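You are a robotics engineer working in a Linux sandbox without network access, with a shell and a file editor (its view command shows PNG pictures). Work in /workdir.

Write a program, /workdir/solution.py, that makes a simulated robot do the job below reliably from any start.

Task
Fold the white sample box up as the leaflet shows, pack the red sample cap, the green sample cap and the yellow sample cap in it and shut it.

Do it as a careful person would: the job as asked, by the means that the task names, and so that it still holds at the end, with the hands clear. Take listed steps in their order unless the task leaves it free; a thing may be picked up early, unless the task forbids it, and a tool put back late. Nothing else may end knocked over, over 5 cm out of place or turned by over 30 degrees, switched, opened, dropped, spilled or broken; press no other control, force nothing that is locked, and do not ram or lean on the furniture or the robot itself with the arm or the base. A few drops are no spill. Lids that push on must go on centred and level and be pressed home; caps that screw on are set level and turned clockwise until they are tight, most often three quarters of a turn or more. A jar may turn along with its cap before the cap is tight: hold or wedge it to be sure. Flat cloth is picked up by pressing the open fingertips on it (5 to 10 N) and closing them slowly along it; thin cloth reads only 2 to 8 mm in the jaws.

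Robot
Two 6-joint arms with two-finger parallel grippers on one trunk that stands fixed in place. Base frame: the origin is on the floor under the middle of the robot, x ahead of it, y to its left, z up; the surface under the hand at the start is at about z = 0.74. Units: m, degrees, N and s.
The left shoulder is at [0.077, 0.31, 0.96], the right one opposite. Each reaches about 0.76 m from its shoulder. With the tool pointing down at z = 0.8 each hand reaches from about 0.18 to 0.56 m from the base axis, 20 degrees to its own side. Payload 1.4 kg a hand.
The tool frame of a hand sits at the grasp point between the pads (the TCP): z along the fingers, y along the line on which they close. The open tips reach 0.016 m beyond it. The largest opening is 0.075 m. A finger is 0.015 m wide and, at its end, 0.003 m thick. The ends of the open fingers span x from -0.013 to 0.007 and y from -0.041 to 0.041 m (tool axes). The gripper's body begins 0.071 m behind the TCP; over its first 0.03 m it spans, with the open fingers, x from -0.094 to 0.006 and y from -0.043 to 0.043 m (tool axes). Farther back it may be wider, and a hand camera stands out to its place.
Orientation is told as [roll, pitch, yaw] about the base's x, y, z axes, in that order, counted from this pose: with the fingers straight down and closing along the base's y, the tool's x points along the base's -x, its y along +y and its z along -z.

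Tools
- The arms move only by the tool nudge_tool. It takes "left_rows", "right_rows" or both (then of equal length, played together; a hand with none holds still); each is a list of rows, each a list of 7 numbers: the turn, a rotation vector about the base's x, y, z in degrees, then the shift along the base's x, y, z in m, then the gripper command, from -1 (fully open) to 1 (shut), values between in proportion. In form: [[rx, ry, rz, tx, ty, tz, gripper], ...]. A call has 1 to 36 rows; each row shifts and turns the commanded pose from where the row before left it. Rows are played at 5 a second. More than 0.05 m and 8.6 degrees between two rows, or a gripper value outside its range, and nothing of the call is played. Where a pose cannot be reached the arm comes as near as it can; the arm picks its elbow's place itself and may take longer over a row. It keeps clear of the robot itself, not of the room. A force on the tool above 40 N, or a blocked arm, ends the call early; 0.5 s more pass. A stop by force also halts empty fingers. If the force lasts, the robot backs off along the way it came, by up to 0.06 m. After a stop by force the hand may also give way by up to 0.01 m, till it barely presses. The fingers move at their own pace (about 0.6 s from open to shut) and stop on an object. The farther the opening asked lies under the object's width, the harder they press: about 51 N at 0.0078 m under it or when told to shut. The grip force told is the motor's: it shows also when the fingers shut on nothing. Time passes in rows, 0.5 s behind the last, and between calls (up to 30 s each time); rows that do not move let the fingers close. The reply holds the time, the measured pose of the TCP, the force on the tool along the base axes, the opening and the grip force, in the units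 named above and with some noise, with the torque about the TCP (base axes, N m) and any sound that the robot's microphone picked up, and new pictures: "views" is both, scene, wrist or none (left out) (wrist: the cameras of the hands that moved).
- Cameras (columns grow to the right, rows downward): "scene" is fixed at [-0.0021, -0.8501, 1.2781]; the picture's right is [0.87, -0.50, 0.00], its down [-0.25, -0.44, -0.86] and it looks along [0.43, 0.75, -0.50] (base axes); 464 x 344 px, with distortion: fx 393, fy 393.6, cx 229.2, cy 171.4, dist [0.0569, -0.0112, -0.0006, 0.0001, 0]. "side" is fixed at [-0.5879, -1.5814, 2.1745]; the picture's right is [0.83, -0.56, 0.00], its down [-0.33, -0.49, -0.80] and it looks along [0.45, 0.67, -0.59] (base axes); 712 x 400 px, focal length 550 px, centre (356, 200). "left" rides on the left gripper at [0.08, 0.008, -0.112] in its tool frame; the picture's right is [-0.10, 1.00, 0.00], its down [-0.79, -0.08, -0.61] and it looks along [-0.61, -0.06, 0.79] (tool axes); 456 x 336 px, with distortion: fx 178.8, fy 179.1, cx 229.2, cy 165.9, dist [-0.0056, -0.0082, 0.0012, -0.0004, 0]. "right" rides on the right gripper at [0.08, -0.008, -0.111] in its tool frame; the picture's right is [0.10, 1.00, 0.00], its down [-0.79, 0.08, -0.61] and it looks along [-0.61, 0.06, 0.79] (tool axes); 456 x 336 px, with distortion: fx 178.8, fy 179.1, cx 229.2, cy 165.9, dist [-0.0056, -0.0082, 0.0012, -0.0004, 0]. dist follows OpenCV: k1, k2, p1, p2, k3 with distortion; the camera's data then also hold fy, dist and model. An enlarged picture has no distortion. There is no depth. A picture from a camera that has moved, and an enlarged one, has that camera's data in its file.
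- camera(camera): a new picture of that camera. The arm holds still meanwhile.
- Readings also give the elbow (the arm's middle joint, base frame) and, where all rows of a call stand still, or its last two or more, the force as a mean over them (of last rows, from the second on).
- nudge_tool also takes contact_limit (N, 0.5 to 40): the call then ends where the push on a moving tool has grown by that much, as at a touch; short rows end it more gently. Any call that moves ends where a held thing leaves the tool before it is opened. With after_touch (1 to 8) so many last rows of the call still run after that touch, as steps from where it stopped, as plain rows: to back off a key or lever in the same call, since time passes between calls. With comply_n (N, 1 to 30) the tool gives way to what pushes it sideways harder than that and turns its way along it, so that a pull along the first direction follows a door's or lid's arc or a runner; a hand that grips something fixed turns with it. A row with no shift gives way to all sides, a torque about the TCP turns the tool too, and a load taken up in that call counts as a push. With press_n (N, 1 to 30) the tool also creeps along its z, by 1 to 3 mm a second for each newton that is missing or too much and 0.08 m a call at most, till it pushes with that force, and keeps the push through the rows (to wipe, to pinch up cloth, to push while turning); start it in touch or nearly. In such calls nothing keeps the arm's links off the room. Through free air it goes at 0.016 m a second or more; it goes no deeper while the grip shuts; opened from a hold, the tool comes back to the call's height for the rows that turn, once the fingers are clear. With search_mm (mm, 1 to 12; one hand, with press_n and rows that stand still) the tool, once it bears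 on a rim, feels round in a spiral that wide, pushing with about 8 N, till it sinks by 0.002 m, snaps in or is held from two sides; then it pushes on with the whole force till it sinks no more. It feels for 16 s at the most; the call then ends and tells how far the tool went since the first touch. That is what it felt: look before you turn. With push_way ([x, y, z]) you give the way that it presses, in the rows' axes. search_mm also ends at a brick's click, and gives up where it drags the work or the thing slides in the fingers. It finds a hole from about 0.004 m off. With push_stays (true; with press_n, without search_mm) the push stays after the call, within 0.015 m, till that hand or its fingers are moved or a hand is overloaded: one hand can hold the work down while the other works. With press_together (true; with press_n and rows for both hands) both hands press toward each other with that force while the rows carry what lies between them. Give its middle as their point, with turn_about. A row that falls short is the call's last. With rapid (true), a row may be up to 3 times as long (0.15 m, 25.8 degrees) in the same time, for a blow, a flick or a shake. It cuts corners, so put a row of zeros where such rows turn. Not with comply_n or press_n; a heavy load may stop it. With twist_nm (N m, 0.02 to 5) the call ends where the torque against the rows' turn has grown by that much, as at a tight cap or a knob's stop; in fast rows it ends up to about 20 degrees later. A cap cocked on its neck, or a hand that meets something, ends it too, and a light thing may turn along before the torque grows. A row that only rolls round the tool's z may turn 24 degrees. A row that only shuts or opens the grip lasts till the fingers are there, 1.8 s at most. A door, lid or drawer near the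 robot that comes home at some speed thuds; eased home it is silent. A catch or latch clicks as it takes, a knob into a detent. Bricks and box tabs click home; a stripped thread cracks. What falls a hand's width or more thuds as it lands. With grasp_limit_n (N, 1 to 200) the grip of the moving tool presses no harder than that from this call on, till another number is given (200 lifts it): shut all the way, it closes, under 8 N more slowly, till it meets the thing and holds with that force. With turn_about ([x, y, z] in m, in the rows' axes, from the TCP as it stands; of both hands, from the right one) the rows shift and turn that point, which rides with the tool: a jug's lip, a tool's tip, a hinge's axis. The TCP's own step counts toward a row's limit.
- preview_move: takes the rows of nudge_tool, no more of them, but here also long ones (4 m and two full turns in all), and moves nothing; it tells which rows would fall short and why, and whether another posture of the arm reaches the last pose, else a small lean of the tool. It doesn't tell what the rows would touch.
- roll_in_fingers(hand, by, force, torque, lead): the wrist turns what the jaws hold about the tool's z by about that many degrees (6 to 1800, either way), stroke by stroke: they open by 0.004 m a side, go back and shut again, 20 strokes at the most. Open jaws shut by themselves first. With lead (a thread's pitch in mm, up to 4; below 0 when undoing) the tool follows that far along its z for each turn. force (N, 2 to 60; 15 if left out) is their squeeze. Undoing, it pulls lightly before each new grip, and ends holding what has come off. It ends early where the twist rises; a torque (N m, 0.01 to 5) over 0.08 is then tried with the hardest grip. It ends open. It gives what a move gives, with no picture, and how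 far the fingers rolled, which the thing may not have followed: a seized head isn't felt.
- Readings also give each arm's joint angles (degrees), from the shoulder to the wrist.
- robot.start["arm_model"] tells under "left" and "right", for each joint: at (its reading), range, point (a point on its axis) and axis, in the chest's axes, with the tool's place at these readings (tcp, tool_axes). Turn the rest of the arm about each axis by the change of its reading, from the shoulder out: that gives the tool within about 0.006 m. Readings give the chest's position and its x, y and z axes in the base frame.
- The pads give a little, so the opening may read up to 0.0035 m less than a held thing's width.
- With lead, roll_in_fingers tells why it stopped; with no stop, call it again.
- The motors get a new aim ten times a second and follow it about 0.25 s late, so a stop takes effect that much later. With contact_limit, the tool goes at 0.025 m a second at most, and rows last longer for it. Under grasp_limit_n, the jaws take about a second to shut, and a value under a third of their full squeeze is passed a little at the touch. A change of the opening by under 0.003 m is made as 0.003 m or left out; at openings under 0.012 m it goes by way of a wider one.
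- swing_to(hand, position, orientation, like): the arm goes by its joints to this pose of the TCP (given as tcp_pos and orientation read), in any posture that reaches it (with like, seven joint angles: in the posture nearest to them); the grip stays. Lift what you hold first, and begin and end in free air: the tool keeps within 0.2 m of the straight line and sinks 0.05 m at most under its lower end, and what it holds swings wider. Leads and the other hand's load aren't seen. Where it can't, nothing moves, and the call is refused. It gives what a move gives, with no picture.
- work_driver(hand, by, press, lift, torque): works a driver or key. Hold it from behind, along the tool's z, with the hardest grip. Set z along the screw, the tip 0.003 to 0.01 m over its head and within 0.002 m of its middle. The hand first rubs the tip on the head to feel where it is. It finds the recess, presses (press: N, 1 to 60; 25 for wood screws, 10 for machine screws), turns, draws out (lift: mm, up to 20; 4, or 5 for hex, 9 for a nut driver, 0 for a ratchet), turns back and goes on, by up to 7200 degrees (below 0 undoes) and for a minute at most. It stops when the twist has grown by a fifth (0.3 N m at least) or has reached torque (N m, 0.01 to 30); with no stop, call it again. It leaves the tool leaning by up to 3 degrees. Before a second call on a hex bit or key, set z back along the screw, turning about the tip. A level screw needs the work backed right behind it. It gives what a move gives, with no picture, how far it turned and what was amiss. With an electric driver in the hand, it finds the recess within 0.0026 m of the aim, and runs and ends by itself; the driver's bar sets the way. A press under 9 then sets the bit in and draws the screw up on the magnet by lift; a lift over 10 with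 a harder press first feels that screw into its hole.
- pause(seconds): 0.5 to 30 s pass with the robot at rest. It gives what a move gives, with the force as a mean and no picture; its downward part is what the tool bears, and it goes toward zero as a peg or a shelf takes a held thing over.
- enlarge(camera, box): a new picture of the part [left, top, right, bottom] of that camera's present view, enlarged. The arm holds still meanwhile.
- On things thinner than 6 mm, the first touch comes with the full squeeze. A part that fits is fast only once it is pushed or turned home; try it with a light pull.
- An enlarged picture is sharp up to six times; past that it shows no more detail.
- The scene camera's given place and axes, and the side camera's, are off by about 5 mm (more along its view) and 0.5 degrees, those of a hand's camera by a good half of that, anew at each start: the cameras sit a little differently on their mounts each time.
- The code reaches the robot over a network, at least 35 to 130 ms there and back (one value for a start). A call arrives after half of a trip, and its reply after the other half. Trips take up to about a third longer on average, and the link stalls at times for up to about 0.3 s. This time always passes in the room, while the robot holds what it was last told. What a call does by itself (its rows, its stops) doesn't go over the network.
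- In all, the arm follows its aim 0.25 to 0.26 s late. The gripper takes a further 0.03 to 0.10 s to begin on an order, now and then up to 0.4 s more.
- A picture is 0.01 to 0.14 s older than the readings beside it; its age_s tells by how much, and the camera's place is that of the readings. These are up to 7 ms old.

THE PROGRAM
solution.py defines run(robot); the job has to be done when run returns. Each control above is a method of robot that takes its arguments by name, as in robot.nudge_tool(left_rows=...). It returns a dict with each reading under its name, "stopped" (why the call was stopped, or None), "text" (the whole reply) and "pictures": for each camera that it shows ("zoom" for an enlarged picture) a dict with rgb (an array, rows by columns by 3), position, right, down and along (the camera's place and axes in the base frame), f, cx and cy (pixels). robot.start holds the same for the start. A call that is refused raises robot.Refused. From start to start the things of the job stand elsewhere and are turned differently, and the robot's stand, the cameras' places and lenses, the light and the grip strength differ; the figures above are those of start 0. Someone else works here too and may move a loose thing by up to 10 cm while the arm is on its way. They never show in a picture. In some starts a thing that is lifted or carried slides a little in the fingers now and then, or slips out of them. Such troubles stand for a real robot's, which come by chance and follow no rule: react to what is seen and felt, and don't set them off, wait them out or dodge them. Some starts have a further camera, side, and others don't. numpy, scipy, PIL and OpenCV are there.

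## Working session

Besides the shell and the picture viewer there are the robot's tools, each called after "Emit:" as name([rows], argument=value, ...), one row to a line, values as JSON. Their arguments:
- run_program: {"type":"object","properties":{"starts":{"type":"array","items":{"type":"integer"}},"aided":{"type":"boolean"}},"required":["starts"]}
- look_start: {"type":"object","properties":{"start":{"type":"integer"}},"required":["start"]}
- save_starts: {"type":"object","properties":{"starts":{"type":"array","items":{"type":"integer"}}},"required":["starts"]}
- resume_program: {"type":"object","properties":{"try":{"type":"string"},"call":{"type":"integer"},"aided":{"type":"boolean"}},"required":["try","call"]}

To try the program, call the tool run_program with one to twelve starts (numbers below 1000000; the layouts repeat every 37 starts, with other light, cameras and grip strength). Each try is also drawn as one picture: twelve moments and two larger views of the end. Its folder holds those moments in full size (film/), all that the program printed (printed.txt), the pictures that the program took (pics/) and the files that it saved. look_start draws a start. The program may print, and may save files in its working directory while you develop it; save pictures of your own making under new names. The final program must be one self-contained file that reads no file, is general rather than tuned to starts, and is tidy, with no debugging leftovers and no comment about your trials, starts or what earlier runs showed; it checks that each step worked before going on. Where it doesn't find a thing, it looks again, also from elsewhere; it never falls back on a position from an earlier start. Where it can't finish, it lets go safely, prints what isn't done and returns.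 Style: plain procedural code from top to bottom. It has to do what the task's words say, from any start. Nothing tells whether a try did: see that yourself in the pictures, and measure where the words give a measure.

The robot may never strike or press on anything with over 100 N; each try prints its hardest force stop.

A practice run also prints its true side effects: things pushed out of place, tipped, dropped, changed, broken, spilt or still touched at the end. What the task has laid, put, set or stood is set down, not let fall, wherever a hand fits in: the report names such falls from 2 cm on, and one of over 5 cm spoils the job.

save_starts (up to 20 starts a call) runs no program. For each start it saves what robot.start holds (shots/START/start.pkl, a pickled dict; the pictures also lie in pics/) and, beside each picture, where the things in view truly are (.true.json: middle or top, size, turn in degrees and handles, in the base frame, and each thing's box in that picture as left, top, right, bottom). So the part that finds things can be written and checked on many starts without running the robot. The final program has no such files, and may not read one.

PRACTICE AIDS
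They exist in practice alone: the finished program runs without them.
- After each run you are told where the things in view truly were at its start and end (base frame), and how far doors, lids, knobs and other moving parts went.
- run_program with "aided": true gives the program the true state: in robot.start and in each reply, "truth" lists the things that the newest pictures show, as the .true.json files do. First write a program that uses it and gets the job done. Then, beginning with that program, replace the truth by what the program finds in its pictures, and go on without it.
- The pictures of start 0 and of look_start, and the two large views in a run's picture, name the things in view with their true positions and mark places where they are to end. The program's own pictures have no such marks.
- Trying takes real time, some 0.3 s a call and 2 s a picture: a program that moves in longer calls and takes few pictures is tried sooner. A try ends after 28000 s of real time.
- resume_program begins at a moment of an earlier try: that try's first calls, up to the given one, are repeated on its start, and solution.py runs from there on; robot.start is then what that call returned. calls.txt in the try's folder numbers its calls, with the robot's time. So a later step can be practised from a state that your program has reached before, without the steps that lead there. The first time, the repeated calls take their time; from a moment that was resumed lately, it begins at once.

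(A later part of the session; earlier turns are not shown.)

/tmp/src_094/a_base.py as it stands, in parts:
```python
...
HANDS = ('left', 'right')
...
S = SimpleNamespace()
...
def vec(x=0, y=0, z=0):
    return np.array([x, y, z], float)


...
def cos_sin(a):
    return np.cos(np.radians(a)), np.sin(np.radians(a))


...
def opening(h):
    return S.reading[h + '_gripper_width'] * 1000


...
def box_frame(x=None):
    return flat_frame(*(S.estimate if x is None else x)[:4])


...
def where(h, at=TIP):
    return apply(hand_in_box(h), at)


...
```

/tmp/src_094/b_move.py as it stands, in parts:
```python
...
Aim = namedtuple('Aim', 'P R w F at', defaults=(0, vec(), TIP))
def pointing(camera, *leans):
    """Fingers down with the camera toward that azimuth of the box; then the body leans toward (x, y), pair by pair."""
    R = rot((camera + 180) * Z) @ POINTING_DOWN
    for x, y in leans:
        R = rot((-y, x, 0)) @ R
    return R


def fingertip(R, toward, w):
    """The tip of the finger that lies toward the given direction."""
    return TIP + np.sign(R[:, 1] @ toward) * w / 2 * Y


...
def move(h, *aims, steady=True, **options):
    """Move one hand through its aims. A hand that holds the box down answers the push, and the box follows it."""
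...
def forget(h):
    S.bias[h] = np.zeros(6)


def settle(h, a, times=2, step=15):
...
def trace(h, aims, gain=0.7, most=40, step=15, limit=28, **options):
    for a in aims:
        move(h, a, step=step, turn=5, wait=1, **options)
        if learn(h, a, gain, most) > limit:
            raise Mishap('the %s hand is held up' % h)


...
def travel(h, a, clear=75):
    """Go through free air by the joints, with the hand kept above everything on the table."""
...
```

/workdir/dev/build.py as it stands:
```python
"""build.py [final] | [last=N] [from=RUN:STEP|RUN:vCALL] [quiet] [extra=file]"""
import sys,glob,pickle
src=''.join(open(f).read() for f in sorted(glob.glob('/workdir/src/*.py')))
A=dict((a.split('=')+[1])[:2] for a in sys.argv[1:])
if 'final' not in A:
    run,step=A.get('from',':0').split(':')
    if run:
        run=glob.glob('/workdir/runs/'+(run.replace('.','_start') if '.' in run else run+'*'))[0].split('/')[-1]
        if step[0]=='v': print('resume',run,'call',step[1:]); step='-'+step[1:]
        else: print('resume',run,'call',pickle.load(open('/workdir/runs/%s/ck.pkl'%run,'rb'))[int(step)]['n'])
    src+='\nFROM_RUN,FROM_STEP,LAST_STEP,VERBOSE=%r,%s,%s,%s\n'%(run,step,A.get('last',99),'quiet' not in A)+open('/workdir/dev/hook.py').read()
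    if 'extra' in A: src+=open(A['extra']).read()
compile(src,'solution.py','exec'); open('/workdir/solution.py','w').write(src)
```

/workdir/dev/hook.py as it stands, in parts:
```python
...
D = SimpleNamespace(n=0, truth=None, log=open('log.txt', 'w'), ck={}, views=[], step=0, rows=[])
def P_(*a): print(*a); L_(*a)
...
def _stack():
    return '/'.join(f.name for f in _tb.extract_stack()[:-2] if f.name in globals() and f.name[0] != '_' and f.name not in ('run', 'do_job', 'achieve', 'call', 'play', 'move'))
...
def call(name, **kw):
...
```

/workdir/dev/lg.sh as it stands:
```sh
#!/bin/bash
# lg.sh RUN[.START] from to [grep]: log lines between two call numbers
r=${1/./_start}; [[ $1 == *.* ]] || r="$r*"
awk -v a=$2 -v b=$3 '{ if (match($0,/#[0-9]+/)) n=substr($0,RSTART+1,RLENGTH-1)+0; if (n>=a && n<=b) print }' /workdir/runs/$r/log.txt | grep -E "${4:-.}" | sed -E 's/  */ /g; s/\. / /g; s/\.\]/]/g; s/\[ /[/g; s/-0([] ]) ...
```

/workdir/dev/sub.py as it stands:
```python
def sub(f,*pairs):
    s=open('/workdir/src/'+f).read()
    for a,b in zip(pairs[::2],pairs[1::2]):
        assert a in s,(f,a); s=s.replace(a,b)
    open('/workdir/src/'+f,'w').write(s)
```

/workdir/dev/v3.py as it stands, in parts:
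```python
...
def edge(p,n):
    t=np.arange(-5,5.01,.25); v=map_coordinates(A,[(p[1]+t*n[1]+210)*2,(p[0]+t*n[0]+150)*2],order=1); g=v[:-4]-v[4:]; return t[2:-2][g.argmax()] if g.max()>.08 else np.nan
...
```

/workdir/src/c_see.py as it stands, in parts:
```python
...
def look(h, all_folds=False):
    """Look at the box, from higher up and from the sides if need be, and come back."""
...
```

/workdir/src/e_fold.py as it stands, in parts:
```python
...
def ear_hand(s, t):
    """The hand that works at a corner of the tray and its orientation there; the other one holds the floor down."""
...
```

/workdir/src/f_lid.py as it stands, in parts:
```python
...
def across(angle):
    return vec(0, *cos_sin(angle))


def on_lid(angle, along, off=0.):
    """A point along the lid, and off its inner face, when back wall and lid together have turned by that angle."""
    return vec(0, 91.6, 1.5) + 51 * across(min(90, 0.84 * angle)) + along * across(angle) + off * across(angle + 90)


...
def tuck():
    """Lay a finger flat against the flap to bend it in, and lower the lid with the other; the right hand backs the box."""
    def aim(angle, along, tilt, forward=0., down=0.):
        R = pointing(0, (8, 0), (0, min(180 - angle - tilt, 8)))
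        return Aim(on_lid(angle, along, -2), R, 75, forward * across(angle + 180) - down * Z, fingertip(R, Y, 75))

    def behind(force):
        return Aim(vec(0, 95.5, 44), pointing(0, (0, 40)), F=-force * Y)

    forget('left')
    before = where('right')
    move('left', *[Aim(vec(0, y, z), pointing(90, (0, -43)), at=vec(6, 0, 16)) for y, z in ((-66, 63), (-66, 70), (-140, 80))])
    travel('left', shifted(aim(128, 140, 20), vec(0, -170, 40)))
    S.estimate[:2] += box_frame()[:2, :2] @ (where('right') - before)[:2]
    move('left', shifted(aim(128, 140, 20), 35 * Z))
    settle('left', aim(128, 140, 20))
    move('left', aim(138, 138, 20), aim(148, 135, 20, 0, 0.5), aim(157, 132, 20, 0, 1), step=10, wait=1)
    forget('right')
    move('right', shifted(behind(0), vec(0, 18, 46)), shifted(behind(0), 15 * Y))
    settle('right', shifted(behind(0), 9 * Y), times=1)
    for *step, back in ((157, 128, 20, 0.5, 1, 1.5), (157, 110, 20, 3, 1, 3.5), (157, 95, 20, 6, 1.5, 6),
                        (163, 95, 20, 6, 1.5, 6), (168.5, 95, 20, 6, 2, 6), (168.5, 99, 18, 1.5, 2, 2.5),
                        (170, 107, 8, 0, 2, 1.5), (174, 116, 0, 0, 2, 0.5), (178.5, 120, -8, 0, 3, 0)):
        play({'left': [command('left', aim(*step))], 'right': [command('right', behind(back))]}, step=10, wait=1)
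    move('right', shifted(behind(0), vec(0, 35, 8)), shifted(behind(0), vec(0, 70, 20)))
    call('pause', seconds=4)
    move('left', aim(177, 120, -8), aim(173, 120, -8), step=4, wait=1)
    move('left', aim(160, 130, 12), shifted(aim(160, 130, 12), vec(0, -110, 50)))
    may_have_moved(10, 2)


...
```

```bash
cd /workdir; ls runs | tail -12; cat runs/101*/printed.txt | sed -E 's/  */ /g; s/\. / /g; s/\.\]/]/g; s/\[ /[/g' | cut -c1-130; for s in 4 33 10 24; do echo == $s; n=$(grep -E '^==== step 21' runs/098_start$s/log.txt | awk '{print $5}'); dev/lg.sh 098.$s $n $((n+75)) 'tuck' | grep -v lag | cut -c1-120 | head -22; done
```

```text
095_start13
096_start13
097_start13
098_start10
098_start16
098_start24
098_start33
098_start4
098_start8
099_start24
100_start24
101_start24
#667 l[-64 56] w0 F[-1 9] r[131 51] w0 F[-0 1] | 47 46 - 90 y42
#669 l[-64 56] w0 F[0 9] r[110 56] w0 F[0 1] | 67 46 - 90 y42
#671 l[-64 56] w0 F[-1 9] r[87 60] w0 F[1 0] | 86 51 60 90 y42
#673 l[-64 56] w0 F[-1 9] r[82 65] w30 F[1 0] | 85 57 60 90 y42
#675 l[-64 56] w0 F[-0 10] r[84 66] w54 F[2 -0] | 83 63 60 90 y42
#677 l[-64 56] w0 F[-0 10] r[83 61] w54 F[1 0] | 84 69 60 90 y42
#679 l[-64 56] w0 F[-1 11] r[84 59] w54 F[-0 3] | 85 70 60 90 y42
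#681 l[-145 77] w0 F[1 -0] r[85 57] w54 F[-2 2] | 85 72 57 90 y43
#684 l[-34 204] w75 F[-1 -1] r[84 56] w54 F[-0 2] | 85 73 57 90 y43
#688 l[-69 104] w75 F[0 -0] r[86 55] w54 F[0 1] | 86 74 57 90 y42
#690 l[-69 104] w75 F[-0 1] r[111 45] w0 F[1 0] | 86 74 57 90 y40
#693 l[-65 104] w75 F[-0 -0] r[92 46] w0 F[-0 0] | 86 73 57 90 y44
#695 l[-45 98] w75 F[-2 2] r[88 47] w0 F[2 1] | 85 72 85 90 y49
#697 l[-36 93] w75 F[-7 4] r[87 48] w0 F[4 0] | 85 73 109 89 y49
#699 l[-39 81] w75 F[-6 4] r[87 48] w0 F[4 1] | 86 78 108 90 y49
#701 l[-41 68] w75 F[-7 5] r[87 48] w0 F[5 1] | 87 82 108 90 y48
#703 l[-42 69] w75 F[-1 1] r[89 47] w0 F[0 0] | 87 82 108 90 y47
#705 l[-42 80] w75 F[-1 5] r[90 46] w0 F[-0 0] | 86 78 107 90 y47
#707 l[-43 82] w75 F[1 6] r[93 44] w0 F[-0 -0] | 86 77 107 90 y47
#709 l[-42 81] w75 F[-1 9] r[95 44] w0 F[-1 0] | 86 77 107 90 y47
#711 l[-42 81] w75 F[-2 9] r[163 61] w0 F[1 -0] | 86 77 107 - y47
#714 l[-42 84] w75 F[1 4] r[163 61] w0 F[-1 -1] | 86 76 107 90 y47
#716 l[-174 152] w75 F[-0 -0] r[163 61] w0 F[-1 -1] | 47 46 61 90 y53
The box is folded, packed and shut.
calls 726 clock 1106.8
== 4
 #676 shut_lid/tuck l [1 -147 77] w0 F[1 1 0]
 #677 shut_lid/tuck/travel l [-1 -202 208] w75 F[0 1 0]
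 #678 shut_lid/tuck l [-6 -31 204] w75 F[2 -1 -1]
 #679 shut_lid/tuck/settle l [1 -34 166] w75 F[-2 2 0]
 #680 shut_lid/tuck/settle l [-2 -31 171] w75 F[-1 0 1]
 #681 shut_lid/tuck l [1 -66 106] w75 F[0 0 1]
 #682 shut_lid/tuck r [-2 112 45] w0 F[0 0 1]
 #683 shut_lid/tuck/settle r [-1 107 44] w0 F[0 0 0]
 #684 shut_lid/tuck l [1 -62 107] w75 F[0 0 0] r [-1 91 46] w0 F[0 1 0]
 #685 shut_lid/tuck l [0 -43 100] w75 F[0 -1 1] r [-2 87 48] w0 F[0 2 2]
 #686 shut_lid/tuck l [0 -33 93] w75 F[0 -5 4] r [-1 86 49] w0 F[1 5 0]
 #687 shut_lid/tuck l [0 -35 81] w75 F[-1 -5 4] r [-1 87 49] w0 F[0 6 1]
 #688 shut_lid/tuck l [0 -37 65] w75 F[-1 -5 4] r [-1 88 48] w0 F[0 5 0]
 #689 shut_lid/tuck l [0 -39 59] w75 F[-1 -1 1] r [-1 90 46] w0 F[0 1 0]
 #690 shut_lid/tuck l [-1 -56 67] w75 F[1 0 1] r [1 93 43] w0 F[-1 0 1]
 #691 shut_lid/tuck l [0 -65 58] w75 F[0 0 0] r [0 95 42] w0 F[0 0 0]
 #692 shut_lid/tuck r [2 163 59] w0 F[-1 -1 -1]
 #694 shut_lid/tuck l [1 -63 71] w75 F[0 -1 0]
 #695 shut_lid/tuck l [0 -176 152] w75 F[0 0 0]
== 33
 #691 shut_lid/tuck l [1 -145 74] w0 F[1 0 1]
 #692 shut_lid/tuck/travel l [1 -202 206] w75 F[1 0 0]
 #693 shut_lid/tuck l [0 -30 203] w75 F[2 -2 -1]
 #694 shut_lid/tuck/settle l [0 -30 167] w75 F[-1 0 -1]
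 #695 shut_lid/tuck/settle l [0 -31 168] w75 F[-1 0 0]
 #696 shut_lid/tuck l [1 -67 107] w75 F[0 1 1]
 #697 shut_lid/tuck r [0 110 44] w0 F[0 1 1]
 #698 shut_lid/tuck/settle r [1 105 44] w0 F[0 0 -1]
 #699 shut_lid/tuck l [0 -63 106] w75 F[0 -1 0] r [0 91 48] w0 F[1 1 0]
 #700 shut_lid/tuck l [1 -45 100] w75 F[1 -2 1] r [0 87 49] w0 F[1 1 -1]
 #701 shut_lid/tuck l [1 -33 94] w75 F[0 -6 3] r [2 88 48] w0 F[1 6 0]
 #702 shut_lid/tuck l [1 -37 82] w75 F[-1 -5 4] r [2 88 48] w0 F[0 5 0]
 #703 shut_lid/tuck l [1 -39 65] w75 F[0 -6 3] r [2 89 48] w0 F[1 5 1]
 #704 shut_lid/tuck l [0 -41 60] w75 F[1 0 2] r [1 90 48] w0 F[0 1 0]
 #705 shut_lid/tuck l [-1 -58 68] w75 F[1 0 2] r [0 93 46] w0 F[0 0 1]
 #706 shut_lid/tuck l [0 -66 60] w75 F[1 -1 0] r [-1 94 46] w0 F[-1 0 0]
 #707 shut_lid/tuck r [0 164 61] w0 F[-1 0 -2]
 #709 shut_lid/tuck l [1 -66 71] w75 F[0 -1 0]
 #710 shut_lid/tuck l [-1 -177 153] w75 F[-1 0 1]
== 10
 #705 shut_lid/tuck l [2 -142 73] w0 F[1 -1 0]
 #706 shut_lid/tuck/travel l [0 -202 207] w75 F[1 0 -1]
 #707 shut_lid/tuck l [0 -30 202] w75 F[1 -1 -1]
 #708 shut_lid/tuck/settle l [0 -30 165] w75 F[-1 1 0]
 #709 shut_lid/tuck/settle l [1 -31 168] w75 F[-1 -1 0]
 #710 shut_lid/tuck l [0 -65 108] w75 F[-1 0 1]
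 #711 shut_lid/tuck r [-3 112 45] w0 F[0 0 0]
 #712 shut_lid/tuck/settle r [-1 106 44] w0 F[1 -1 1]
 #713 shut_lid/tuck l [0 -61 108] w75 F[0 -1 1] r [0 92 46] w0 F[-1 0 0]
 #714 shut_lid/tuck l [0 -43 101] w75 F[1 -2 1] r [0 89 47] w0 F[0 2 0]
 #715 shut_lid/tuck l [1 -32 95] w75 F[-1 -5 5] r [0 87 48] w0 F[0 5 2]
 #716 shut_lid/tuck l [1 -35 82] w75 F[-1 -6 4] r [0 88 48] w0 F[0 5 2]
 #717 shut_lid/tuck l [1 -38 67] w75 F[-1 -5 3] r [0 88 48] w0 F[-1 7 1]
 #718 shut_lid/tuck l [-1 -39 62] w75 F[0 0 1] r [0 91 47] w0 F[2 1 1]
 #719 shut_lid/tuck l [-1 -57 69] w75 F[1 -1 0] r [0 93 44] w0 F[0 1 0]
 #720 shut_lid/tuck l [0 -64 60] w75 F[0 0 1] r [0 95 43] w0 F[1 0 1]
 #721 shut_lid/tuck r [3 166 58] w0 F[0 0 -1]
 #723 shut_lid/tuck l [1 -64 72] w75 F[0 -1 -1]
 #724 shut_lid/tuck l [-1 -175 155] w75 F[-1 1 0]
== 24
 #629 shut_lid/tuck l [0 -145 77] w0 F[0 1 -1]
 #630 shut_lid/tuck/travel l [-1 -202 207] w75 F[0 0 0]
 #631 shut_lid/tuck l [2 -34 204] w75 F[3 -2 0]
 #632 shut_lid/tuck/settle l [2 -33 168] w75 F[-1 0 -1]
 #633 shut_lid/tuck/settle l [-1 -30 172] w75 F[1 0 0]
 #634 shut_lid/tuck l [0 -66 104] w75 F[-1 0 0]
 #635 shut_lid/tuck r [0 112 45] w0 F[-1 -1 1]
 #636 shut_lid/tuck/settle r [0 107 45] w0 F[-1 0 0]
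 #637 shut_lid/tuck l [0 -63 104] w75 F[0 0 1] r [1 92 46] w0 F[0 1 1]
 #638 shut_lid/tuck l [0 -46 97] w75 F[1 -3 1] r [1 88 47] w0 F[0 3 1]
 #639 shut_lid/tuck l [1 -35 92] w75 F[0 -6 3] r [1 89 48] w0 F[0 7 0]
 #640 shut_lid/tuck l [0 -38 80] w75 F[0 -6 4] r [1 89 48] w0 F[0 5 1]
 #641 shut_lid/tuck l [1 -40 64] w75 F[-1 -5 3] r [1 89 48] w0 F[1 7 1]
 #642 shut_lid/tuck l [0 -43 58] w75 F[0 -1 1] r [0 91 47] w0 F[0 1 0]
 #643 shut_lid/tuck l [-2 -49 73] w75 F[0 1 4] r [0 93 45] w0 F[-1 0 0]
 #644 shut_lid/tuck l [-1 -42 79] w75 F[2 -2 9] r [0 93 44] w0 F[1 0 -1]
 #645 shut_lid/tuck r [1 164 59] w0 F[0 0 0]
 #647 shut_lid/tuck l [-2 -44 81] w75 F[1 0 4]
 #648 shut_lid/tuck l [-2 -174 151] w75 F[-1 0 0]
```

```bash
cd /workdir; cp -r src /tmp/src_101; cat > /tmp/e.py <<'EOF'
exec(open('/workdir/dev/sub.py').read())
sub('f_lid.py',
'''    """Lay a finger flat against the flap to bend it in, and lower the lid with the other; the right hand backs the box."""
    def aim(angle, along, tilt, forward=0., down=0.):
        R = pointing(0, (8, 0), (0, min(180 - angle - tilt, 8)))
        return Aim(on_lid(angle, along, -2), R, 75, forward * across(angle + 180) - down * Z, fingertip(R, Y, 75))
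''',
'''    """Lay a finger flat against the flap to bend it in, and lower the lid with the other; the right hand backs the box.

    Once the flap is behind the front wall the jaws open, which frees the finger from under the lid's edge.
    """
    def aim(angle, along, tilt, w=75, forward=0., down=0.):
        R = pointing(0, (8, 0), (0, min(180 - angle - tilt, 8)))
        return Aim(on_lid(angle, along, -2), R, w, forward * across(angle + 180) - down * Z, fingertip(R, Y, w))
''',
'''aim(148, 135, 20, 0, 0.5), aim(157, 132, 20, 0, 1)''','''aim(148, 135, 20, down=0.5), aim(157, 132, 20, down=1)''',
'''((157, 128, 20, 0.5, 1, 1.5), (157, 110, 20, 3, 1, 3.5), (157, 95, 20, 6, 1.5, 6),
                        (163, 95, 20, 6, 1.5, 6), (168.5, 95, 20, 6, 2, 6), (168.5, 99, 18, 1.5, 2, 2.5),
                        (170, 107, 8, 0, 2, 1.5), (174, 116, 0, 0, 2, 0.5), (178.5, 120, -8, 0, 3, 0)):''',
'''((157, 128, 20, 75, 0.5, 1, 1.5), (157, 118, 22, 66, 3, 1, 3.5), (157, 106, 23, 63, 6, 1.5, 6),
                        (163, 106, 23, 63, 6, 1.5, 6), (168.5, 106, 23, 63, 6, 2, 6), (168.5, 110, 21, 63, 1.5, 2, 2.5),
                        (169, 114, 16, 75, 0, 2, 1.5), (171, 118, 8, 75, 0, 2, 1), (174, 120, 0, 75, 0, 2, 0.5),
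                        (178.5, 120, -8, 75, 0, 3, 0)):''')
EOF
cat dev/sub.py; python3 /tmp/e.py; cat > dev/x8.py <<'EOF'
_play0 = play
def show(tag=''):
    call('camera', camera='scene'); T=D.truth
    P_(('#%d%s ' % (D.n, tag) + ' '.join(['%s%s w%.0f F%s' % (h[0], where(h)[1:].round(0), opening(h), (np.array(S.reading[h + '_contact_force']) @ box_frame()[:3, :3])[1:].round(0)) for h in HANDS]
       + ['|'] + ['%.0f' % T[k]['now'] if k in T else '-' for k in ('bw','l','lf')] + ['y%.0f' % (T['']['centre'][1] * 1000) if '' in T else ''])).replace('. ',' ').replace('.]',']').replace('  ',' ').replace('  ',' '))
def play(*a, **k):
    _play0(*a, **k)
    if _stack().endswith(('tuck',)) and len(a[0]) > 1: show()
EOF
python3 dev/build.py from=098.24:21 extra=dev/x8.py
```

```text
def sub(f,*pairs):
    s=open('/workdir/src/'+f).read()
    for a,b in zip(pairs[::2],pairs[1::2]):
        assert a in s,(f,a); s=s.replace(a,b)
    open('/workdir/src/'+f,'w').write(s)
resume 098_start24 call 594
```

Emit:
resume_program(try="098_start24", call=594, aided=true)

```text
start 24: the program ran to its end; ended at 1025 s after 74 calls; force stops 0; side effects: none; picture: runs/102_start24/film.png
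truly, at the start (base frame, m): white sample box middle [0.524, -0.148, 0.741], turned 176.0 degrees; red sample cap middle [0.371, 0.122, 0.753], turned -44.0 degrees; white sample box inside top [0.524, -0.15, 0.743], turned 176.0 degrees; green sample cap middle [0.516, 0.146, 0.753], turned -12.0 degrees; yellow sample cap middle [0.677, 0.097, 0.753], turned 18.0 degrees; white sample box right side middle [0.412, -0.141, 0.741], turned to 0.0 degrees (shut 90.0, open 0.0); white sample box right back ear middle [0.404, -0.257, 0.741], turned to 0.0 degrees (shut 90.0, open 0.0); white sample box back wall middle [0.516, -0.265, 0.741], turned to -0.0 degrees (shut 90.0, open 0.0); purple paste jar middle [0.335, 0.345, 0.759], turned -90.0 degrees; white sample box right front ear middle [0.42, -0.024, 0.741], turned to -0.0 degrees (shut 90.0, open 0.0); white sample box right lid wing middle [0.407, -0.374, 0.741], turned to 0.0 degrees (shut 90.0, open 0.0); white sample box lid middle [0.509, -0.377, 0.741], turned to 0.0 degrees (shut 90.0, open 0.0); white sample box front wall middle [0.532, -0.031, 0.741], turned to -0.0 degrees (shut 90.0, open 0.0); white sample box inner wall middle [0.536, 0.026, 0.741], turned to 0.0 degrees (shut 90.0, open 0.0); white sample box wall top middle [0.534, -0.002, 0.741], turned to -0.0 degrees (shut 90.0, open 0.0); white sample box left side middle [0.636, -0.156, 0.741], turned to 0.0 degrees (shut 90.0, open 0.0)
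truly, at the end (base frame, m): white sample box middle [0.391, 0.037, 0.741], turned 177.0 degrees; red sample cap middle [0.386, -0.005, 0.756], turned -113.0 degrees; white sample box inside top [0.391, 0.036, 0.743], turned 177.0 degrees; green sample cap middle [0.425, 0.058, 0.756], turned 16.0 degrees; yellow sample cap middle [0.356, 0.058, 0.756], turned 9.0 degrees; white sample box wall top middle [0.395, 0.126, 0.793], turned to 81.5 degrees (shut 90.0, open 0.0); white sample box inner wall middle [0.395, 0.122, 0.768], turned to 97.6 degrees (shut 90.0, open 0.0); white sample box lid flap middle [0.394, 0.118, 0.767], turned to 86.2 degrees (shut 90.0, open 0.0); white sample box front wall middle [0.395, 0.129, 0.767], turned to 89.5 degrees (shut 90.0, open 0.0); white sample box right front ear middle [0.338, 0.128, 0.766], turned to 89.6 degrees (shut 90.0, open 0.0); white sample box lid middle [0.391, 0.03, 0.79], turned to 93.6 degrees (shut 90.0, open 0.0); white sample box left front ear middle [0.452, 0.123, 0.767], turned to 89.6 degrees (shut 90.0, open 0.0); white sample box right lid wing middle [0.31, 0.037, 0.77], turned to 94.4 degrees (shut 90.0, open 0.0); white sample box right side middle [0.305, 0.041, 0.767], turned to 91.3 degrees (shut 90.0, open 0.0); white sample box left lid wing middle [0.471, 0.03, 0.771], turned to 95.3 degrees (shut 90.0, open 0.0); white sample box left side middle [0.477, 0.034, 0.767], turned to 90.6 degrees (shut 90.0, open 0.0)
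truly, parts that move: white sample box right side turns from 90 (shut) to 0 (open) degrees: 0 at the start, 0 to 161.1 on the way, 91.3 at the end; white sample box right back ear turns from 90 (shut) to 0 (open) degrees: 0 at the start, -78.6 to 172 on the way, 90.8 at the end; white sample box back wall turns from 90 (shut) to 0 (open) degrees: -0 at the start, -4.5 to 90.6 on the way, 87.7 at the end; white sample box right front ear turns from 90 (shut) to 0 (open) degrees: -0 at the start, -78.6 to 172 on the way, 89.6 at the end; white sample box right lid wing turns from 90 (shut) to 0 (open) degrees: 0 at the start, 0 to 171.5 on the way, 94.4 at the end; white sample box lid turns from 90 (shut) to 0 (open) degrees: 0 at the start, -8 to 93.6 on the way, 93.6 at the end; white sample box front wall turns from 90 (shut) to 0 (open) degrees: -0 at the start, -0.1 to 90.7 on the way, 89.5 at the end; white sample box inner wall turns from 90 (shut) to 0 (open) degrees: 0 at the start, -0.1 to 110.3 on the way, 97.6 at the end
#638 l[-62 104] w75 F[-0 1] r[91 47] w0 F[1 1] | 90 68 57 y31
#640 l[-50 99] w66 F[-2 0] r[89 47] w0 F[2 0] | 90 68 82 y34
#642 l[-41 94] w64 F[-6 3] r[88 48] w0 F[6 1] | 89 70 108 y34
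#644 l[-44 81] w64 F[-5 3] r[89 47] w0 F[6 1] | 88 77 108 y34
#646 l[-46 67] w64 F[-7 2] r[89 47] w0 F[6 2] | 88 83 108 y34
#648 l[-47 67] w64 F[-2 2] r[91 47] w0 F[2 1] | 87 84 107 y34
#650 l[-57 70] w75 F[-0 0] r[91 47] w0 F[1 0] | 87 84 92 y36
#652 l[-58 73] w75 F[0 1] r[91 47] w0 F[0 1] | 87 84 92 y37
#654 l[-60 69] w75 F[-1 1] r[92 46] w0 F[-0 0] | 87 87 91 y37
#656 l[-64 59] w75 F[-0 1] r[93 45] w0 F[-0 -0] | 88 94 86 y37
21@594 the lid is shut x1: box 391,36,177 (391,37,177) rs=90 ls=90 rfe=90 rbe=93 lfe=90 lbe=86 fw=90 wt=82 iw=97 bw=86 l=93 lf=88 rlw=94 llw=95
The box is folded, packed and shut.
calls 668 clock 1025.1
```

```bash
cd /workdir; grep -E '^[0-9]+@' runs/098_start8/log.txt | cut -c1-250 | sed -n 5,14p; dev/lg.sh 098.8 450 490 | cut -c1-200 | head -60; cat > dev/x6.py <<'EOF'
_play0 = play
def play(*a, **k):
    _play0(*a, **k)
    st=_stack()
    if st.endswith(('roll_front','roll_front/trace')) and where('left')[1] > -135 and where('left')[2] < 95:
        call('camera', camera='scene'); T=D.truth
        P_(' '.join(map(str,['#%d' % D.n, where('left').round(0), 'w%.0f' % opening('left'), 'F', (np.array(S.reading['left_contact_force']) @ box_frame()[:3, :3]).round(0), '|', *['%.0f' % T[k]['now'] if k in T else '-' for k in ('fw','wt','iw','rs','ls','rfe','lfe')], 'click' * (S.clicks > D.c0)])).replace('. ',' ').replace('.]',']').replace('  ',' ').replace('  ',' '))
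_rf = roll_front
def roll_front(e):
    D.c0 = S.clicks; _rf(e); raise SystemExit
EOF
python3 dev/build.py from=098.8:13 extra=dev/x6.py
```

```text
5@156 a back ear is in x1: box 381,-179,175 (383,-170,176) rs=92 ls=84 rfe=-42 rbe=-43 lfe=-43 lbe=87
6@181 a back ear is in x1: box 382,-178,176 (383,-170,176) rs=80 ls=84 rfe=-42 rbe=95 lfe=-42 lbe=86
7@199 the inner wall is off the table x3: box 381,-183,176 (381,-177,177) rs=80 ls=84 rfe=-42 rbe=94 lfe=-42 lbe=85 wt=0 iw=12
8@366 a front ear is in x1: box 388,-134,178 (384,-126,180) rs=81 ls=78 rfe=-42 rbe=94 lfe=93 lbe=85 wt=0 iw=14
9@410 a front ear is in x1: box 387,-134,178 (384,-126,180) rs=74 ls=78 rfe=94 rbe=94 lfe=93 lbe=85 wt=0 iw=14
10@428 a side is upright x1: box 386,-134,178 (384,-126,180) rs=91 ls=78 rfe=94 rbe=94 lfe=93 lbe=85 wt=0 iw=14
11@433 a side is upright x1: box 387,-135,178 (384,-126,180) rs=91 ls=92 rfe=94 rbe=94 lfe=93 lbe=85 wt=0 iw=14
12@438 the front wall is up x1: box 387,-134,178 (384,-126,180) rs=92 ls=92 rfe=93 rbe=94 lfe=94 lbe=85 fw=41 wt=2 iw=15
13@450 the tabs are locked x5: box 407,-107,182 (403,-99,184) rs=91 ls=92 rfe=93(89) rbe=94 lfe=94(89) lbe=85 fw=52 wt=50(42) iw=62(69)
#450 SEE l inspect/look/glance ok 295/0.92 box 387,-134,178 (384,-126,180) rs=92 ls=92 rfe=93 rbe=94 lfe=94 lbe=85 fw=41 wt=2 iw=15
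#450 CAPS red [518 154][510 166] yellow [371 156][361 164]
12@438 the front wall is up x1: box 387,-134,178 (384,-126,180) rs=92 ls=92 rfe=93 rbe=94 lfe=94 lbe=85 fw=41 wt=2 iw=15
==== step 13 call 450 the tabs are locked
 #451 roll_front/travel l [0 -167 109] w0 F[0 0 0]
#453 SEE l roll_front/look/glance ok 240/0.92 box 387,-134,178 (384,-126,180) rs=92 ls=93 rfe=93 rbe=94 lfe=94 lbe=85 fw=41 wt=2 iw=15
#453 CAPS red [518 154][510 166] yellow [371 157][361 164]
 #454 roll_front l [-1 -182 42] w0 F[1 0 1] r [0 30 -2] w0 F[1 0 17]
 #455 roll_front/settle l [1 -142 18] w0 F[1 -1 1] r [0 29 -2] w0 F[1 0 18]
 lag l [-1.2 2.4 -0.2] aim [0 -140 18]
 #456 roll_front/trace l [-2 -121 28] w0 F[1 -1 1] r [0 29 -1] w0 F[0 1 18]
 lag l [2.2 -0.7 -1.2] aim [0 -121 27]
 #457 roll_front/trace l [-2 -110 36] w0 F[0 -1 -2] r [0 29 -1] w0 F[0 1 17]
 lag l [1.9 -3.6 -2.2] aim [0 -113 33]
 #458 roll_front/trace l [-2 -103 38] w0 F[0 -2 -1] r [0 29 -1] w0 F[1 2 17]
 lag l [1.7 -1.3 -0.4] aim [0 -104 38]
 #459 roll_front/trace l [-1 -97 39] w0 F[0 -2 0] r [0 29 -1] w0 F[1 4 18]
 lag l [1 1 0.4] aim [0 -96 40]
 #460 roll_front/trace l [2 -93 54] w19 F[0 -2 0] r [0 30 -1] w0 F[1 3 19]
 lag l [-2.4 -5.6 -10.6] aim [0 -95 52]
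 #461 roll_front/trace l [1 -94 54] w34 F[-1 -1 -1] r [0 30 -1] w0 F[0 2 17]
 lag l [-0.9 0.3 -1.6] aim [0 -86 68]
 #462 roll_front/trace l [1 -91 56] w50 F[0 -2 -1] r [0 29 -1] w0 F[0 2 18]
 lag l [-0.4 3.1 4.1] aim [0 -76 82]
 #463 roll_front/trace l [1 -88 54] w56 F[1 -3 1] r [0 29 -1] w0 F[0 2 17]
 lag l [-0.6 5.3 9.5] aim [0 -68 87]
 #464 roll_front/trace l [2 -84 50] w59 F[1 -5 3] r [0 29 -1] w0 F[0 2 17]
 lag l [-1 5.9 8.7] aim [0 -60 81]
 #465 roll_front/trace l [2 -79 47] w56 F[3 -3 3] r [0 29 -1] w0 F[0 1 18]
 lag l [-1.2 3.5 5.7] aim [0 -55 72]
 #466 roll_front/trace l [1 -72 48] w56 F[0 -2 2] r [0 29 -1] w0 F[1 2 18]
 lag l [-1.4 -2.1 -1.5] aim [0 -52 62]
 #467 roll_front/trace l [1 -68 48] w50 F[0 -2 3] r [0 29 -1] w0 F[0 3 18]
 lag l [-1.1 -4.9 -7 ] aim [0 -51 53]
 #468 roll_front/trace l [0 -68 43] w46 F[1 -3 3] r [0 29 -1] w0 F[-1 3 19]
 lag l [-0.6 -6 -7.1] aim [0 -52 44]
 #469 roll_front l [-1 -70 37] w43 F[2 -1 4] r [0 30 -1] w0 F[1 1 18]
 #470 roll_front l [-5 -73 20] w40 F[1 -2 3] r [0 30 -1] w0 F[0 1 19]
 #471 roll_front l [-5 -86 19] w14 F[-2 1 3]
 #472 roll_front l [-4 -87 19] w10 F[1 -4 3]
 #473 roll_front l [-5 -86 18] w13 F[-1 2 4]
 #474 roll_front l [-4 -87 18] w12 F[1 -4 2]
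 #475 roll_front l [-5 -86 18] w13 F[-1 4 3]
 #476 roll_front l [-4 -87 18] w13 F[1 -5 2]
 #477 roll_front l [-5 -86 17] w12 F[-2 4 3]
 #478 roll_front l [-5 -88 18] w15 F[-2 -2 3]
 #479 roll_front l [-5 -88 17] w9 F[1 0 3]
 #480 roll_front l [-3 -86 9] w20 F[0 2 1]
 #481 roll_front l [-3 -88 10] w9 F[-1 1 -1]
 #482 roll_front l [-2 -87 10] w11 F[1 -3 1]
 #483 roll_front l [-2 -87 9] w13 F[-2 4 0]
 #484 roll_front l [-1 -88 10] w12 F[2 -4 -1]
 #485 roll_front l [-1 -86 9] w14 F[0 3 0]
 #486 roll_front l [0 -88 10] w14 F[1 -3 -1]
 #487 roll_front l [-1 -87 9] w12 F[-2 3 0]
 #488 roll_front l [0 -88 13] w16 F[-3 -3 1]
 #489 roll_front l [1 -88 6] w9 F[-1 2 -1]
 #490 roll_front l [2 -89 5] w20 F[-1 2 1]
resume 098_start8 call 450
```

Emit:
resume_program(try="098_start8", call=450, aided=true)

```text
start 8: the program ran to its end; ended at 740 s after 52 calls; force stops 0; side effects: sample carton is still touched; picture: runs/103_start8/film.png
truly, at the start (base frame, m): white sample box middle [0.467, -0.224, 0.741], turned 171.0 degrees; red sample cap middle [0.521, 0.021, 0.753], turned 100.0 degrees; white sample box inside top [0.467, -0.225, 0.743], turned 171.0 degrees; green sample cap middle [0.68, 0.039, 0.753], turned 168.0 degrees; yellow sample cap middle [0.361, 0.164, 0.753], turned -64.0 degrees; white paste jar middle [0.335, 0.415, 0.759], turned -90.0 degrees; white sample box right side middle [0.356, -0.206, 0.741], turned to 0.0 degrees (shut 90.0, open 0.0); white sample box right front ear middle [0.375, -0.09, 0.741], turned to -0.0 degrees (shut 90.0, open 0.0); white sample box right back ear middle [0.338, -0.321, 0.741], turned to 0.0 degrees (shut 90.0, open 0.0); purple paste jar middle [0.335, 0.245, 0.759], turned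 -90.0 degrees; white sample box front wall middle [0.485, -0.108, 0.741], turned to -0.0 degrees (shut 90.0, open 0.0); white sample box wall top middle [0.49, -0.079, 0.741], turned to -0.0 degrees (shut 90.0, open 0.0); white sample box back wall middle [0.449, -0.339, 0.741], turned to -0.0 degrees (shut 90.0, open 0.0); white sample box inner wall middle [0.494, -0.051, 0.741], turned to 0.0 degrees (shut 90.0, open 0.0); white sample box right lid wing middle [0.33, -0.437, 0.741], turned to 0.0 degrees (shut 90.0, open 0.0); teal box middle [0.52, 0.33, 0.767], turned -90.0 degrees
truly, at the end (base frame, m): white sample box middle [0.384, -0.127, 0.741], turned 180.0 degrees; red sample cap middle [0.51, 0.166, 0.753], turned 54.0 degrees; white sample box inside top [0.384, -0.128, 0.743], turned 180.0 degrees; green sample cap middle [0.68, 0.039, 0.753], turned 168.0 degrees; yellow sample cap middle [0.361, 0.164, 0.753], turned -64.0 degrees; white sample box wall top middle [0.384, -0.038, 0.793], turned to 79.2 degrees (shut 90.0, open 0.0); white sample box right back ear middle [0.326, -0.213, 0.766], turned to 92.3 degrees (shut 90.0, open 0.0); white sample box left back ear middle [0.441, -0.218, 0.766], turned to 84.3 degrees (shut 90.0, open 0.0); white sample box inner wall middle [0.384, -0.042, 0.769], turned to 99.8 degrees (shut 90.0, open 0.0); white sample box front wall middle [0.385, -0.035, 0.767], turned to 89.6 degrees (shut 90.0, open 0.0); white sample box back wall middle [0.383, -0.244, 0.741], turned to 0.0 degrees (shut 90.0, open 0.0); white sample box left side middle [0.47, -0.127, 0.767], turned to 91.3 degrees (shut 90.0, open 0.0); white sample box right side middle [0.298, -0.126, 0.767], turned to 91.3 degrees (shut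 90.0, open 0.0); white sample box right front ear middle [0.328, -0.038, 0.766], turned to 89.6 degrees (shut 90.0, open 0.0); white sample box left front ear middle [0.441, -0.038, 0.766], turned to 89.6 degrees (shut 90.0, open 0.0); white sample box lid middle [0.383, -0.356, 0.742], turned to -0.0 degrees (shut 90.0, open 0.0)
truly, parts that move: white sample box right side turns from 90 (shut) to 0 (open) degrees: 0 at the start, 0 to 161.3 on the way, 91.3 at the end; white sample box right front ear turns from 90 (shut) to 0 (open) degrees: -0 at the start, -78.9 to 172 on the way, 89.6 at the end; white sample box right back ear turns from 90 (shut) to 0 (open) degrees: 0 at the start, -78.9 to 172 on the way, 92.3 at the end; white sample box front wall turns from 90 (shut) to 0 (open) degrees: -0 at the start, -0.2 to 90.7 on the way, 89.6 at the end; white sample box wall top turns from 90 (shut) to 0 (open) degrees: -0 at the start, -0.1 to 97.1 on the way, 79.2 at the end; white sample box back wall turns from 90 (shut) to 0 (open) degrees: -0 at the start, -0 to -0 on the way, 0 at the end; white sample box inner wall turns from 90 (shut) to 0 (open) degrees: 0 at the start, -0.4 to 110.2 on the way, 99.8 at the end; white sample box right lid wing turns from 90 (shut) to 0 (open) degrees: 0 at the start, 0 to 0.1 on the way, 0.1 at the end
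#457 [ -2 -120 28] w0 F [ 0 -1 -0] | 48 3 15 92 92 94 92 
#459 [ -2 -110 36] w0 F [-0 -1 -1] | 64 3 15 92 92 94 92 
#461 [ -1 -103 39] w0 F [-0 -2 -0] | 73 3 15 92 92 94 92 
#463 [ 0 -97 39] w0 F [ 1 -2 1] | 82 3 15 92 92 94 92 
#465 [ 3 -94 51] w19 F [-1 -1 1] | 90 3 14 92 92 94 92 
#467 [ -1 -94 55] w34 F [-1 -1 -0] | 90 4 14 92 92 94 92 
#469 [ 0 -91 57] w50 F [-1 -2 1] | 91 6 18 92 92 94 92 
#471 [ 1 -87 55] w56 F [ 0 -4 1] | 91 11 24 92 92 94 93 
#473 [ 1 -83 50] w59 F [ 0 -4 2] | 91 21 33 92 92 94 93 
#475 [ 2 -79 48] w56 F [-0 -4 3] | 91 37 34 92 92 94 94 
#477 [ 1 -72 48] w53 F [-0 -2 2] | 91 46 33 92 92 94 94 
#479 [ 1 -68 47] w50 F [ 0 -3 3] | 91 55 32 92 92 94 94 
#481 [ 1 -68 42] w46 F [ 1 -4 4] | 90 65 35 92 92 94 93 
#483 [ -1 -70 37] w43 F [-0 0 4] | 90 68 47 92 92 94 92 
#485 [ -4 -76 17] w40 F [0 2 3] | 90 97 45 91 91 93 92 
#487 [ -3 -81 17] w22 F [ 0 -1 2] | 89 97 62 91 91 91 91 
#489 [ -3 -80 18] w23 F [ 0 -3 2] | 91 92 67 91 91 93 93 
#491 [ -4 -86 19] w14 F [-0 1 1] | 89 74 98 91 91 90 90 
#493 [ -3 -87 21] w11 F [-1 -1 5] | 90 70 110 91 91 90 90 
#495 [ -4 -86 20] w13 F [-0 3 5] | 90 66 109 91 91 90 90 
#497 [ -3 -87 20] w13 F [-1 -2 4] | 90 80 101 91 91 90 90 click
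#499 [ -1 -90 16] w32 F [-2 1 -1] | 90 79 100 91 91 90 90 click
13@450 the tabs are locked x1: box 389,-134,178 (384,-127,180) rs=91 ls=91 rfe=90 rbe=94 lfe=90 lbe=85 fw=88 wt=82(79) iw=97(100)
calls 502 clock 740.0
```

```bash
cd /workdir; dev/lg.sh 098.8 490 560 | grep -v lag | cut -c1-170 | awk 'NR>8' | head -42
```

```text
 #498 roll_front l [4 -85 26] w10 F[6 -9 4]
 #499 roll_front l [4 -89 5] w9 F[-1 1 2]
 #500 roll_front l [3 -90 6] w20 F[0 1 1]
 #501 roll_front l [1 -83 13] w32 F[0 2 0]
 #502 roll_front l [1 -90 97] w32 F[0 1 0] r [1 28 -1] w0 F[0 0 17]
#504 SEE l inspect/look/glance ok 168/0.94 box 391,-124,179 (387,-116,180) rs=92 ls=92 rfe=93(89) rbe=94 lfe=94(89) lbe=85 fw=52 wt=49(42) iw=60(66)
#504 CAPS red [519 154][510 166] yellow [372 156][361 164]
 #505 roll_front/travel l [-1 -167 108] w0 F[0 0 0]
#507 SEE l roll_front/look/glance ok 195/0.92 box 391,-125,179 (387,-116,180) rs=92 ls=92 rfe=93(89) rbe=94 lfe=94(89) lbe=85 fw=52 wt=49(42) iw=60(66
#507 CAPS red [517 154][510 166] yellow [370 156][361 164]
 #508 roll_front l [0 -182 41] w0 F[1 0 0] r [0 29 -1] w0 F[0 -2 16]
 #509 roll_front/settle l [1 -143 18] w0 F[0 -1 0] r [0 28 -1] w0 F[1 -1 18]
 #510 roll_front/trace l [-2 -118 30] w0 F[1 0 -1] r [0 28 -1] w0 F[0 0 17]
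 #511 roll_front/trace l [-2 -108 37] w0 F[0 0 0] r [0 28 -1] w0 F[-1 1 18]
 #512 roll_front/trace l [-1 -103 39] w0 F[-1 -1 0] r [0 28 -1] w0 F[0 2 17]
 #513 roll_front/trace l [1 -97 39] w0 F[-1 -3 0] r [0 28 -1] w0 F[1 3 18]
 #514 roll_front/trace l [0 -96 49] w19 F[0 -1 -1] r [0 29 -1] w0 F[0 3 18]
 #515 roll_front/trace l [0 -96 50] w34 F[-1 -1 -1] r [0 28 -1] w0 F[1 3 19]
 #516 roll_front/trace l [0 -93 53] w50 F[0 0 -1] r [0 28 -1] w0 F[-1 2 17]
 #517 roll_front/trace l [1 -88 54] w56 F[0 0 -1] r [0 28 -1] w0 F[0 1 18]
 #518 roll_front/trace l [4 -83 47] w56 F[0 -2 -1] r [0 28 -1] w0 F[-1 2 18]
 #519 roll_front/trace l [5 -80 44] w56 F[-1 0 -1] r [0 28 -1] w0 F[1 2 17]
 #520 roll_front/trace l [6 -77 42] w54 F[-1 -1 -1] r [0 28 -1] w0 F[1 2 18]
 #521 roll_front/trace l [6 -75 42] w51 F[1 -2 -1] r [0 28 -1] w0 F[0 2 18]
 #522 roll_front/trace l [5 -70 40] w46 F[0 -1 -1] r [0 28 -1] w0 F[0 3 18]
 #523 roll_front l [0 -73 38] w42 F[2 -1 1] r [0 29 -1] w0 F[-1 2 18]
 #524 roll_front l [-4 -78 32] w39 F[1 0 1] r [0 29 -2] w0 F[0 0 18]
 #525 roll_front l [-6 -78 27] w39 F[-1 0 1] r [0 29 -2] w0 F[0 0 18]
 #526 roll_front l [-6 -83 17] w39 F[-1 0 2] r [0 28 -2] w0 F[0 0 18]
 #527 roll_front l [-4 -88 16] w9 F[1 -1 1]
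 #528 roll_front l [-4 -89 17] w10 F[0 -4 1]
 #529 roll_front l [-4 -88 16] w13 F[-2 4 2]
 #530 roll_front l [-4 -89 17] w12 F[1 -5 1]
 #531 roll_front l [-5 -88 16] w13 F[-1 4 2]
 #532 roll_front l [-4 -89 19] w12 F[0 -4 2]
 #533 roll_front l [-5 -88 15] w12 F[-2 4 2]
 #534 roll_front l [-4 -90 18] w15 F[1 -5 2]
 #535 roll_front l [-3 -89 15] w9 F[0 1 2]
 #536 roll_front l [-2 -87 10] w20 F[-1 0 1]
 #537 roll_front l [-1 -89 9] w9 F[0 1 -1]
 #538 roll_front l [-1 -89 10] w11 F[1 -5 0]
 #539 roll_front l [-2 -88 9] w14 F[-1 3 0]
```

```bash
cd /workdir; cat > dev/x9.py <<'EOF'
def show(tag=''):
    call('camera', camera='scene'); T=D.truth
    P_(' '.join(map(str,['#%d' % D.n, tag, where('left').round(0), 'w%.0f' % opening('left'), 'F', (np.array(S.reading['left_contact_force']) @ box_frame()[:3, :3]).round(0), '|', *['%.0f' % T[k]['now'] if k in T else '-' for k in ('fw','wt','iw')], 'click' * (S.clicks > D.c0)])).replace('. ',' ').replace('.]',']').replace('  ',' ').replace('  ',' '))
def do_job():
    h = ear_hand(1, -1)[0]; D.c0 = S.clicks
    def aim(y, z, lean, w, forward=0., up=0.):
        R = pointing(0, (15, 0), (0, -lean))
        return Aim(vec(0, y, z), R, w, vec(0, forward, up), fingertip(R, Y, w))
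    def arc(angle):
        (c, s), force = cos_sin(angle), np.interp(angle, [40, 60, 92], [0, 2.5, 4])
        return aim(-91.6 - 38 * c - 3 * s, 2 + 38 * s - 3 * c, np.interp(angle, [30, 90], [45, 60]), 0, force * s, force * c)
    travel(h, aim(-165, 110, 18, 0))
    look(h)
    move(h, aim(-195, 90, 45, 0), aim(-180, 40, 45, 0))
    settle(h, aim(-140, 18, 45, 0), times=1)
    over = [(-95, 52, 62, 19, 3.2, 1.5), (-86, 68, 62, 34, 2.6, 1.5), (-76, 82, 62, 50, 2.2, 1), (-68, 87, 60, 56, 2.2, -1),
            (-60, 81, 53, 58, 2.5, -2.5), (-55, 72, 45, 57, 2.7, -3.2), (-52, 62, 36, 54, 2.8, -3.7),
            (-51, 53, 27, 50, 3, -3.8), (-52, 44, 18, 46, 3.5, -3.5)]
    trace(h, [*map(arc, (45, 60, 75, 88)), *(aim(*p) for p in over)], most=50)
    show('rolled')
    forget(h)
    for z, squeeze, leans in ((38, 25, (0, -10, -20, -28, 10, -10, -20, -28)), (30, 40, (0, -10, -20, -28))):
        move(h, aim(-70, z, 10, 26, 2, 0), wait=2, grasp_limit_n=squeeze); show('open')
        move(h, aim(-88, z, 10, 0, 1, 0), steady=False, step=4, wait=5, grasp_limit_n=squeeze); show('shut')
        for lean in leans:
            move(h, aim(-88 + 0.1 * lean, z, lean, 0, 0, -2), steady=False, turn=4, wait=1); show(lean)
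            if S.clicks > D.c0: break
        if S.clicks > D.c0: break
    raise SystemExit
EOF
python3 dev/build.py from=098.8:v504 extra=dev/x9.py
```

```text
resume 098_start8 call 504
```

Emit:
resume_program(try="098_start8", call=504, aided=true)

```text
start 8: the program ran to its end; ended at 816 s after 29 calls; force stops 0; side effects: sample carton is still touched; sample carton front is still touched; sample carton inner is still touched; picture: runs/104_start8/film.png
truly, at the start (base frame, m): white sample box middle [0.467, -0.224, 0.741], turned 171.0 degrees; red sample cap middle [0.521, 0.021, 0.753], turned 100.0 degrees; white sample box inside top [0.467, -0.225, 0.743], turned 171.0 degrees; green sample cap middle [0.68, 0.039, 0.753], turned 168.0 degrees; yellow sample cap middle [0.361, 0.164, 0.753], turned -64.0 degrees; white paste jar middle [0.335, 0.415, 0.759], turned -90.0 degrees; white sample box right side middle [0.356, -0.206, 0.741], turned to 0.0 degrees (shut 90.0, open 0.0); white sample box right front ear middle [0.375, -0.09, 0.741], turned to -0.0 degrees (shut 90.0, open 0.0); white sample box right back ear middle [0.338, -0.321, 0.741], turned to 0.0 degrees (shut 90.0, open 0.0); purple paste jar middle [0.335, 0.245, 0.759], turned -90.0 degrees; white sample box front wall middle [0.485, -0.108, 0.741], turned to -0.0 degrees (shut 90.0, open 0.0); white sample box wall top middle [0.49, -0.079, 0.741], turned to -0.0 degrees (shut 90.0, open 0.0); white sample box back wall middle [0.449, -0.339, 0.741], turned to -0.0 degrees (shut 90.0, open 0.0); white sample box inner wall middle [0.494, -0.051, 0.741], turned to 0.0 degrees (shut 90.0, open 0.0); white sample box right lid wing middle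 [0.33, -0.437, 0.741], turned to 0.0 degrees (shut 90.0, open 0.0); teal box middle [0.52, 0.33, 0.767], turned -90.0 degrees
truly, at the end (base frame, m): white sample box middle [0.387, -0.116, 0.741], turned -180.0 degrees; red sample cap middle [0.51, 0.166, 0.753], turned 54.0 degrees; white sample box inside top [0.387, -0.118, 0.743], turned -180.0 degrees; green sample cap middle [0.68, 0.039, 0.753], turned 168.0 degrees; yellow sample cap middle [0.361, 0.164, 0.753], turned -64.0 degrees; white sample box wall top middle [0.387, -0.029, 0.793], turned to 79.4 degrees (shut 90.0, open 0.0); white sample box inner wall middle [0.387, -0.031, 0.768], turned to 101.0 degrees (shut 90.0, open 0.0); white sample box front wall middle [0.387, -0.025, 0.767], turned to 90.5 degrees (shut 90.0, open 0.0); white sample box right front ear middle [0.33, -0.028, 0.766], turned to 90.0 degrees (shut 90.0, open 0.0); white sample box right back ear middle [0.331, -0.204, 0.766], turned to 92.3 degrees (shut 90.0, open 0.0); white sample box left back ear middle [0.445, -0.207, 0.766], turned to 84.3 degrees (shut 90.0, open 0.0); white sample box back wall middle [0.388, -0.234, 0.741], turned to 0.0 degrees (shut 90.0, open 0.0); white sample box left side middle [0.473, -0.116, 0.767], turned to 91.4 degrees (shut 90.0, open 0.0); white sample box right side middle [0.302, -0.117, 0.767], turned to 91.4 degrees (shut 90.0, open 0.0); white sample box lid middle [0.389, -0.346, 0.741], turned to -0.0 degrees (shut 90.0, open 0.0); white sample box left lid wing middle [0.491, -0.348, 0.742], turned to 0.0 degrees (shut 90.0, open 0.0)
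truly, parts that move: white sample box right side turns from 90 (shut) to 0 (open) degrees: 0 at the start, 0 to 91.9 on the way, 91.4 at the end; white sample box right front ear turns from 90 (shut) to 0 (open) degrees: -0 at the start, -0 to 95.2 on the way, 90 at the end; white sample box right back ear turns from 90 (shut) to 0 (open) degrees: 0 at the start, 0 to 92.3 on the way, 92.3 at the end; white sample box front wall turns from 90 (shut) to 0 (open) degrees: -0 at the start, -0 to 90.7 on the way, 90.5 at the end; white sample box wall top turns from 90 (shut) to 0 (open) degrees: -0 at the start, -0 to 79.4 on the way, 79.4 at the end; white sample box back wall turns from 90 (shut) to 0 (open) degrees: -0 at the start, -1.3 to 6.6 on the way, 0 at the end; white sample box inner wall turns from 90 (shut) to 0 (open) degrees: 0 at the start, 0 to 113.6 on the way, 101 at the end; white sample box right lid wing turns from 90 (shut) to 0 (open) degrees: 0 at the start, 0 to 0 on the way, 0 at the end
#523 rolled [ 4 -70 40] w46 F [ 1 -2 0] | 87 43 68 
#525 open [ 3 -79 38] w24 F [ 2 -3 0] | 88 52 85 
#527 shut [ 2 -86 38] w11 F [-0 1 1] | 89 62 108 
#529 0 [ 1 -87 37] w9 F [ 0 -0 0] | 90 70 107 
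#531 -10 [ 2 -87 38] w10 F [-0 -2 2] | 90 70 110 
#533 -20 [ 1 -87 38] w12 F [-0 -1 3] | 90 79 101 click
calls 533 clock 816.0
```

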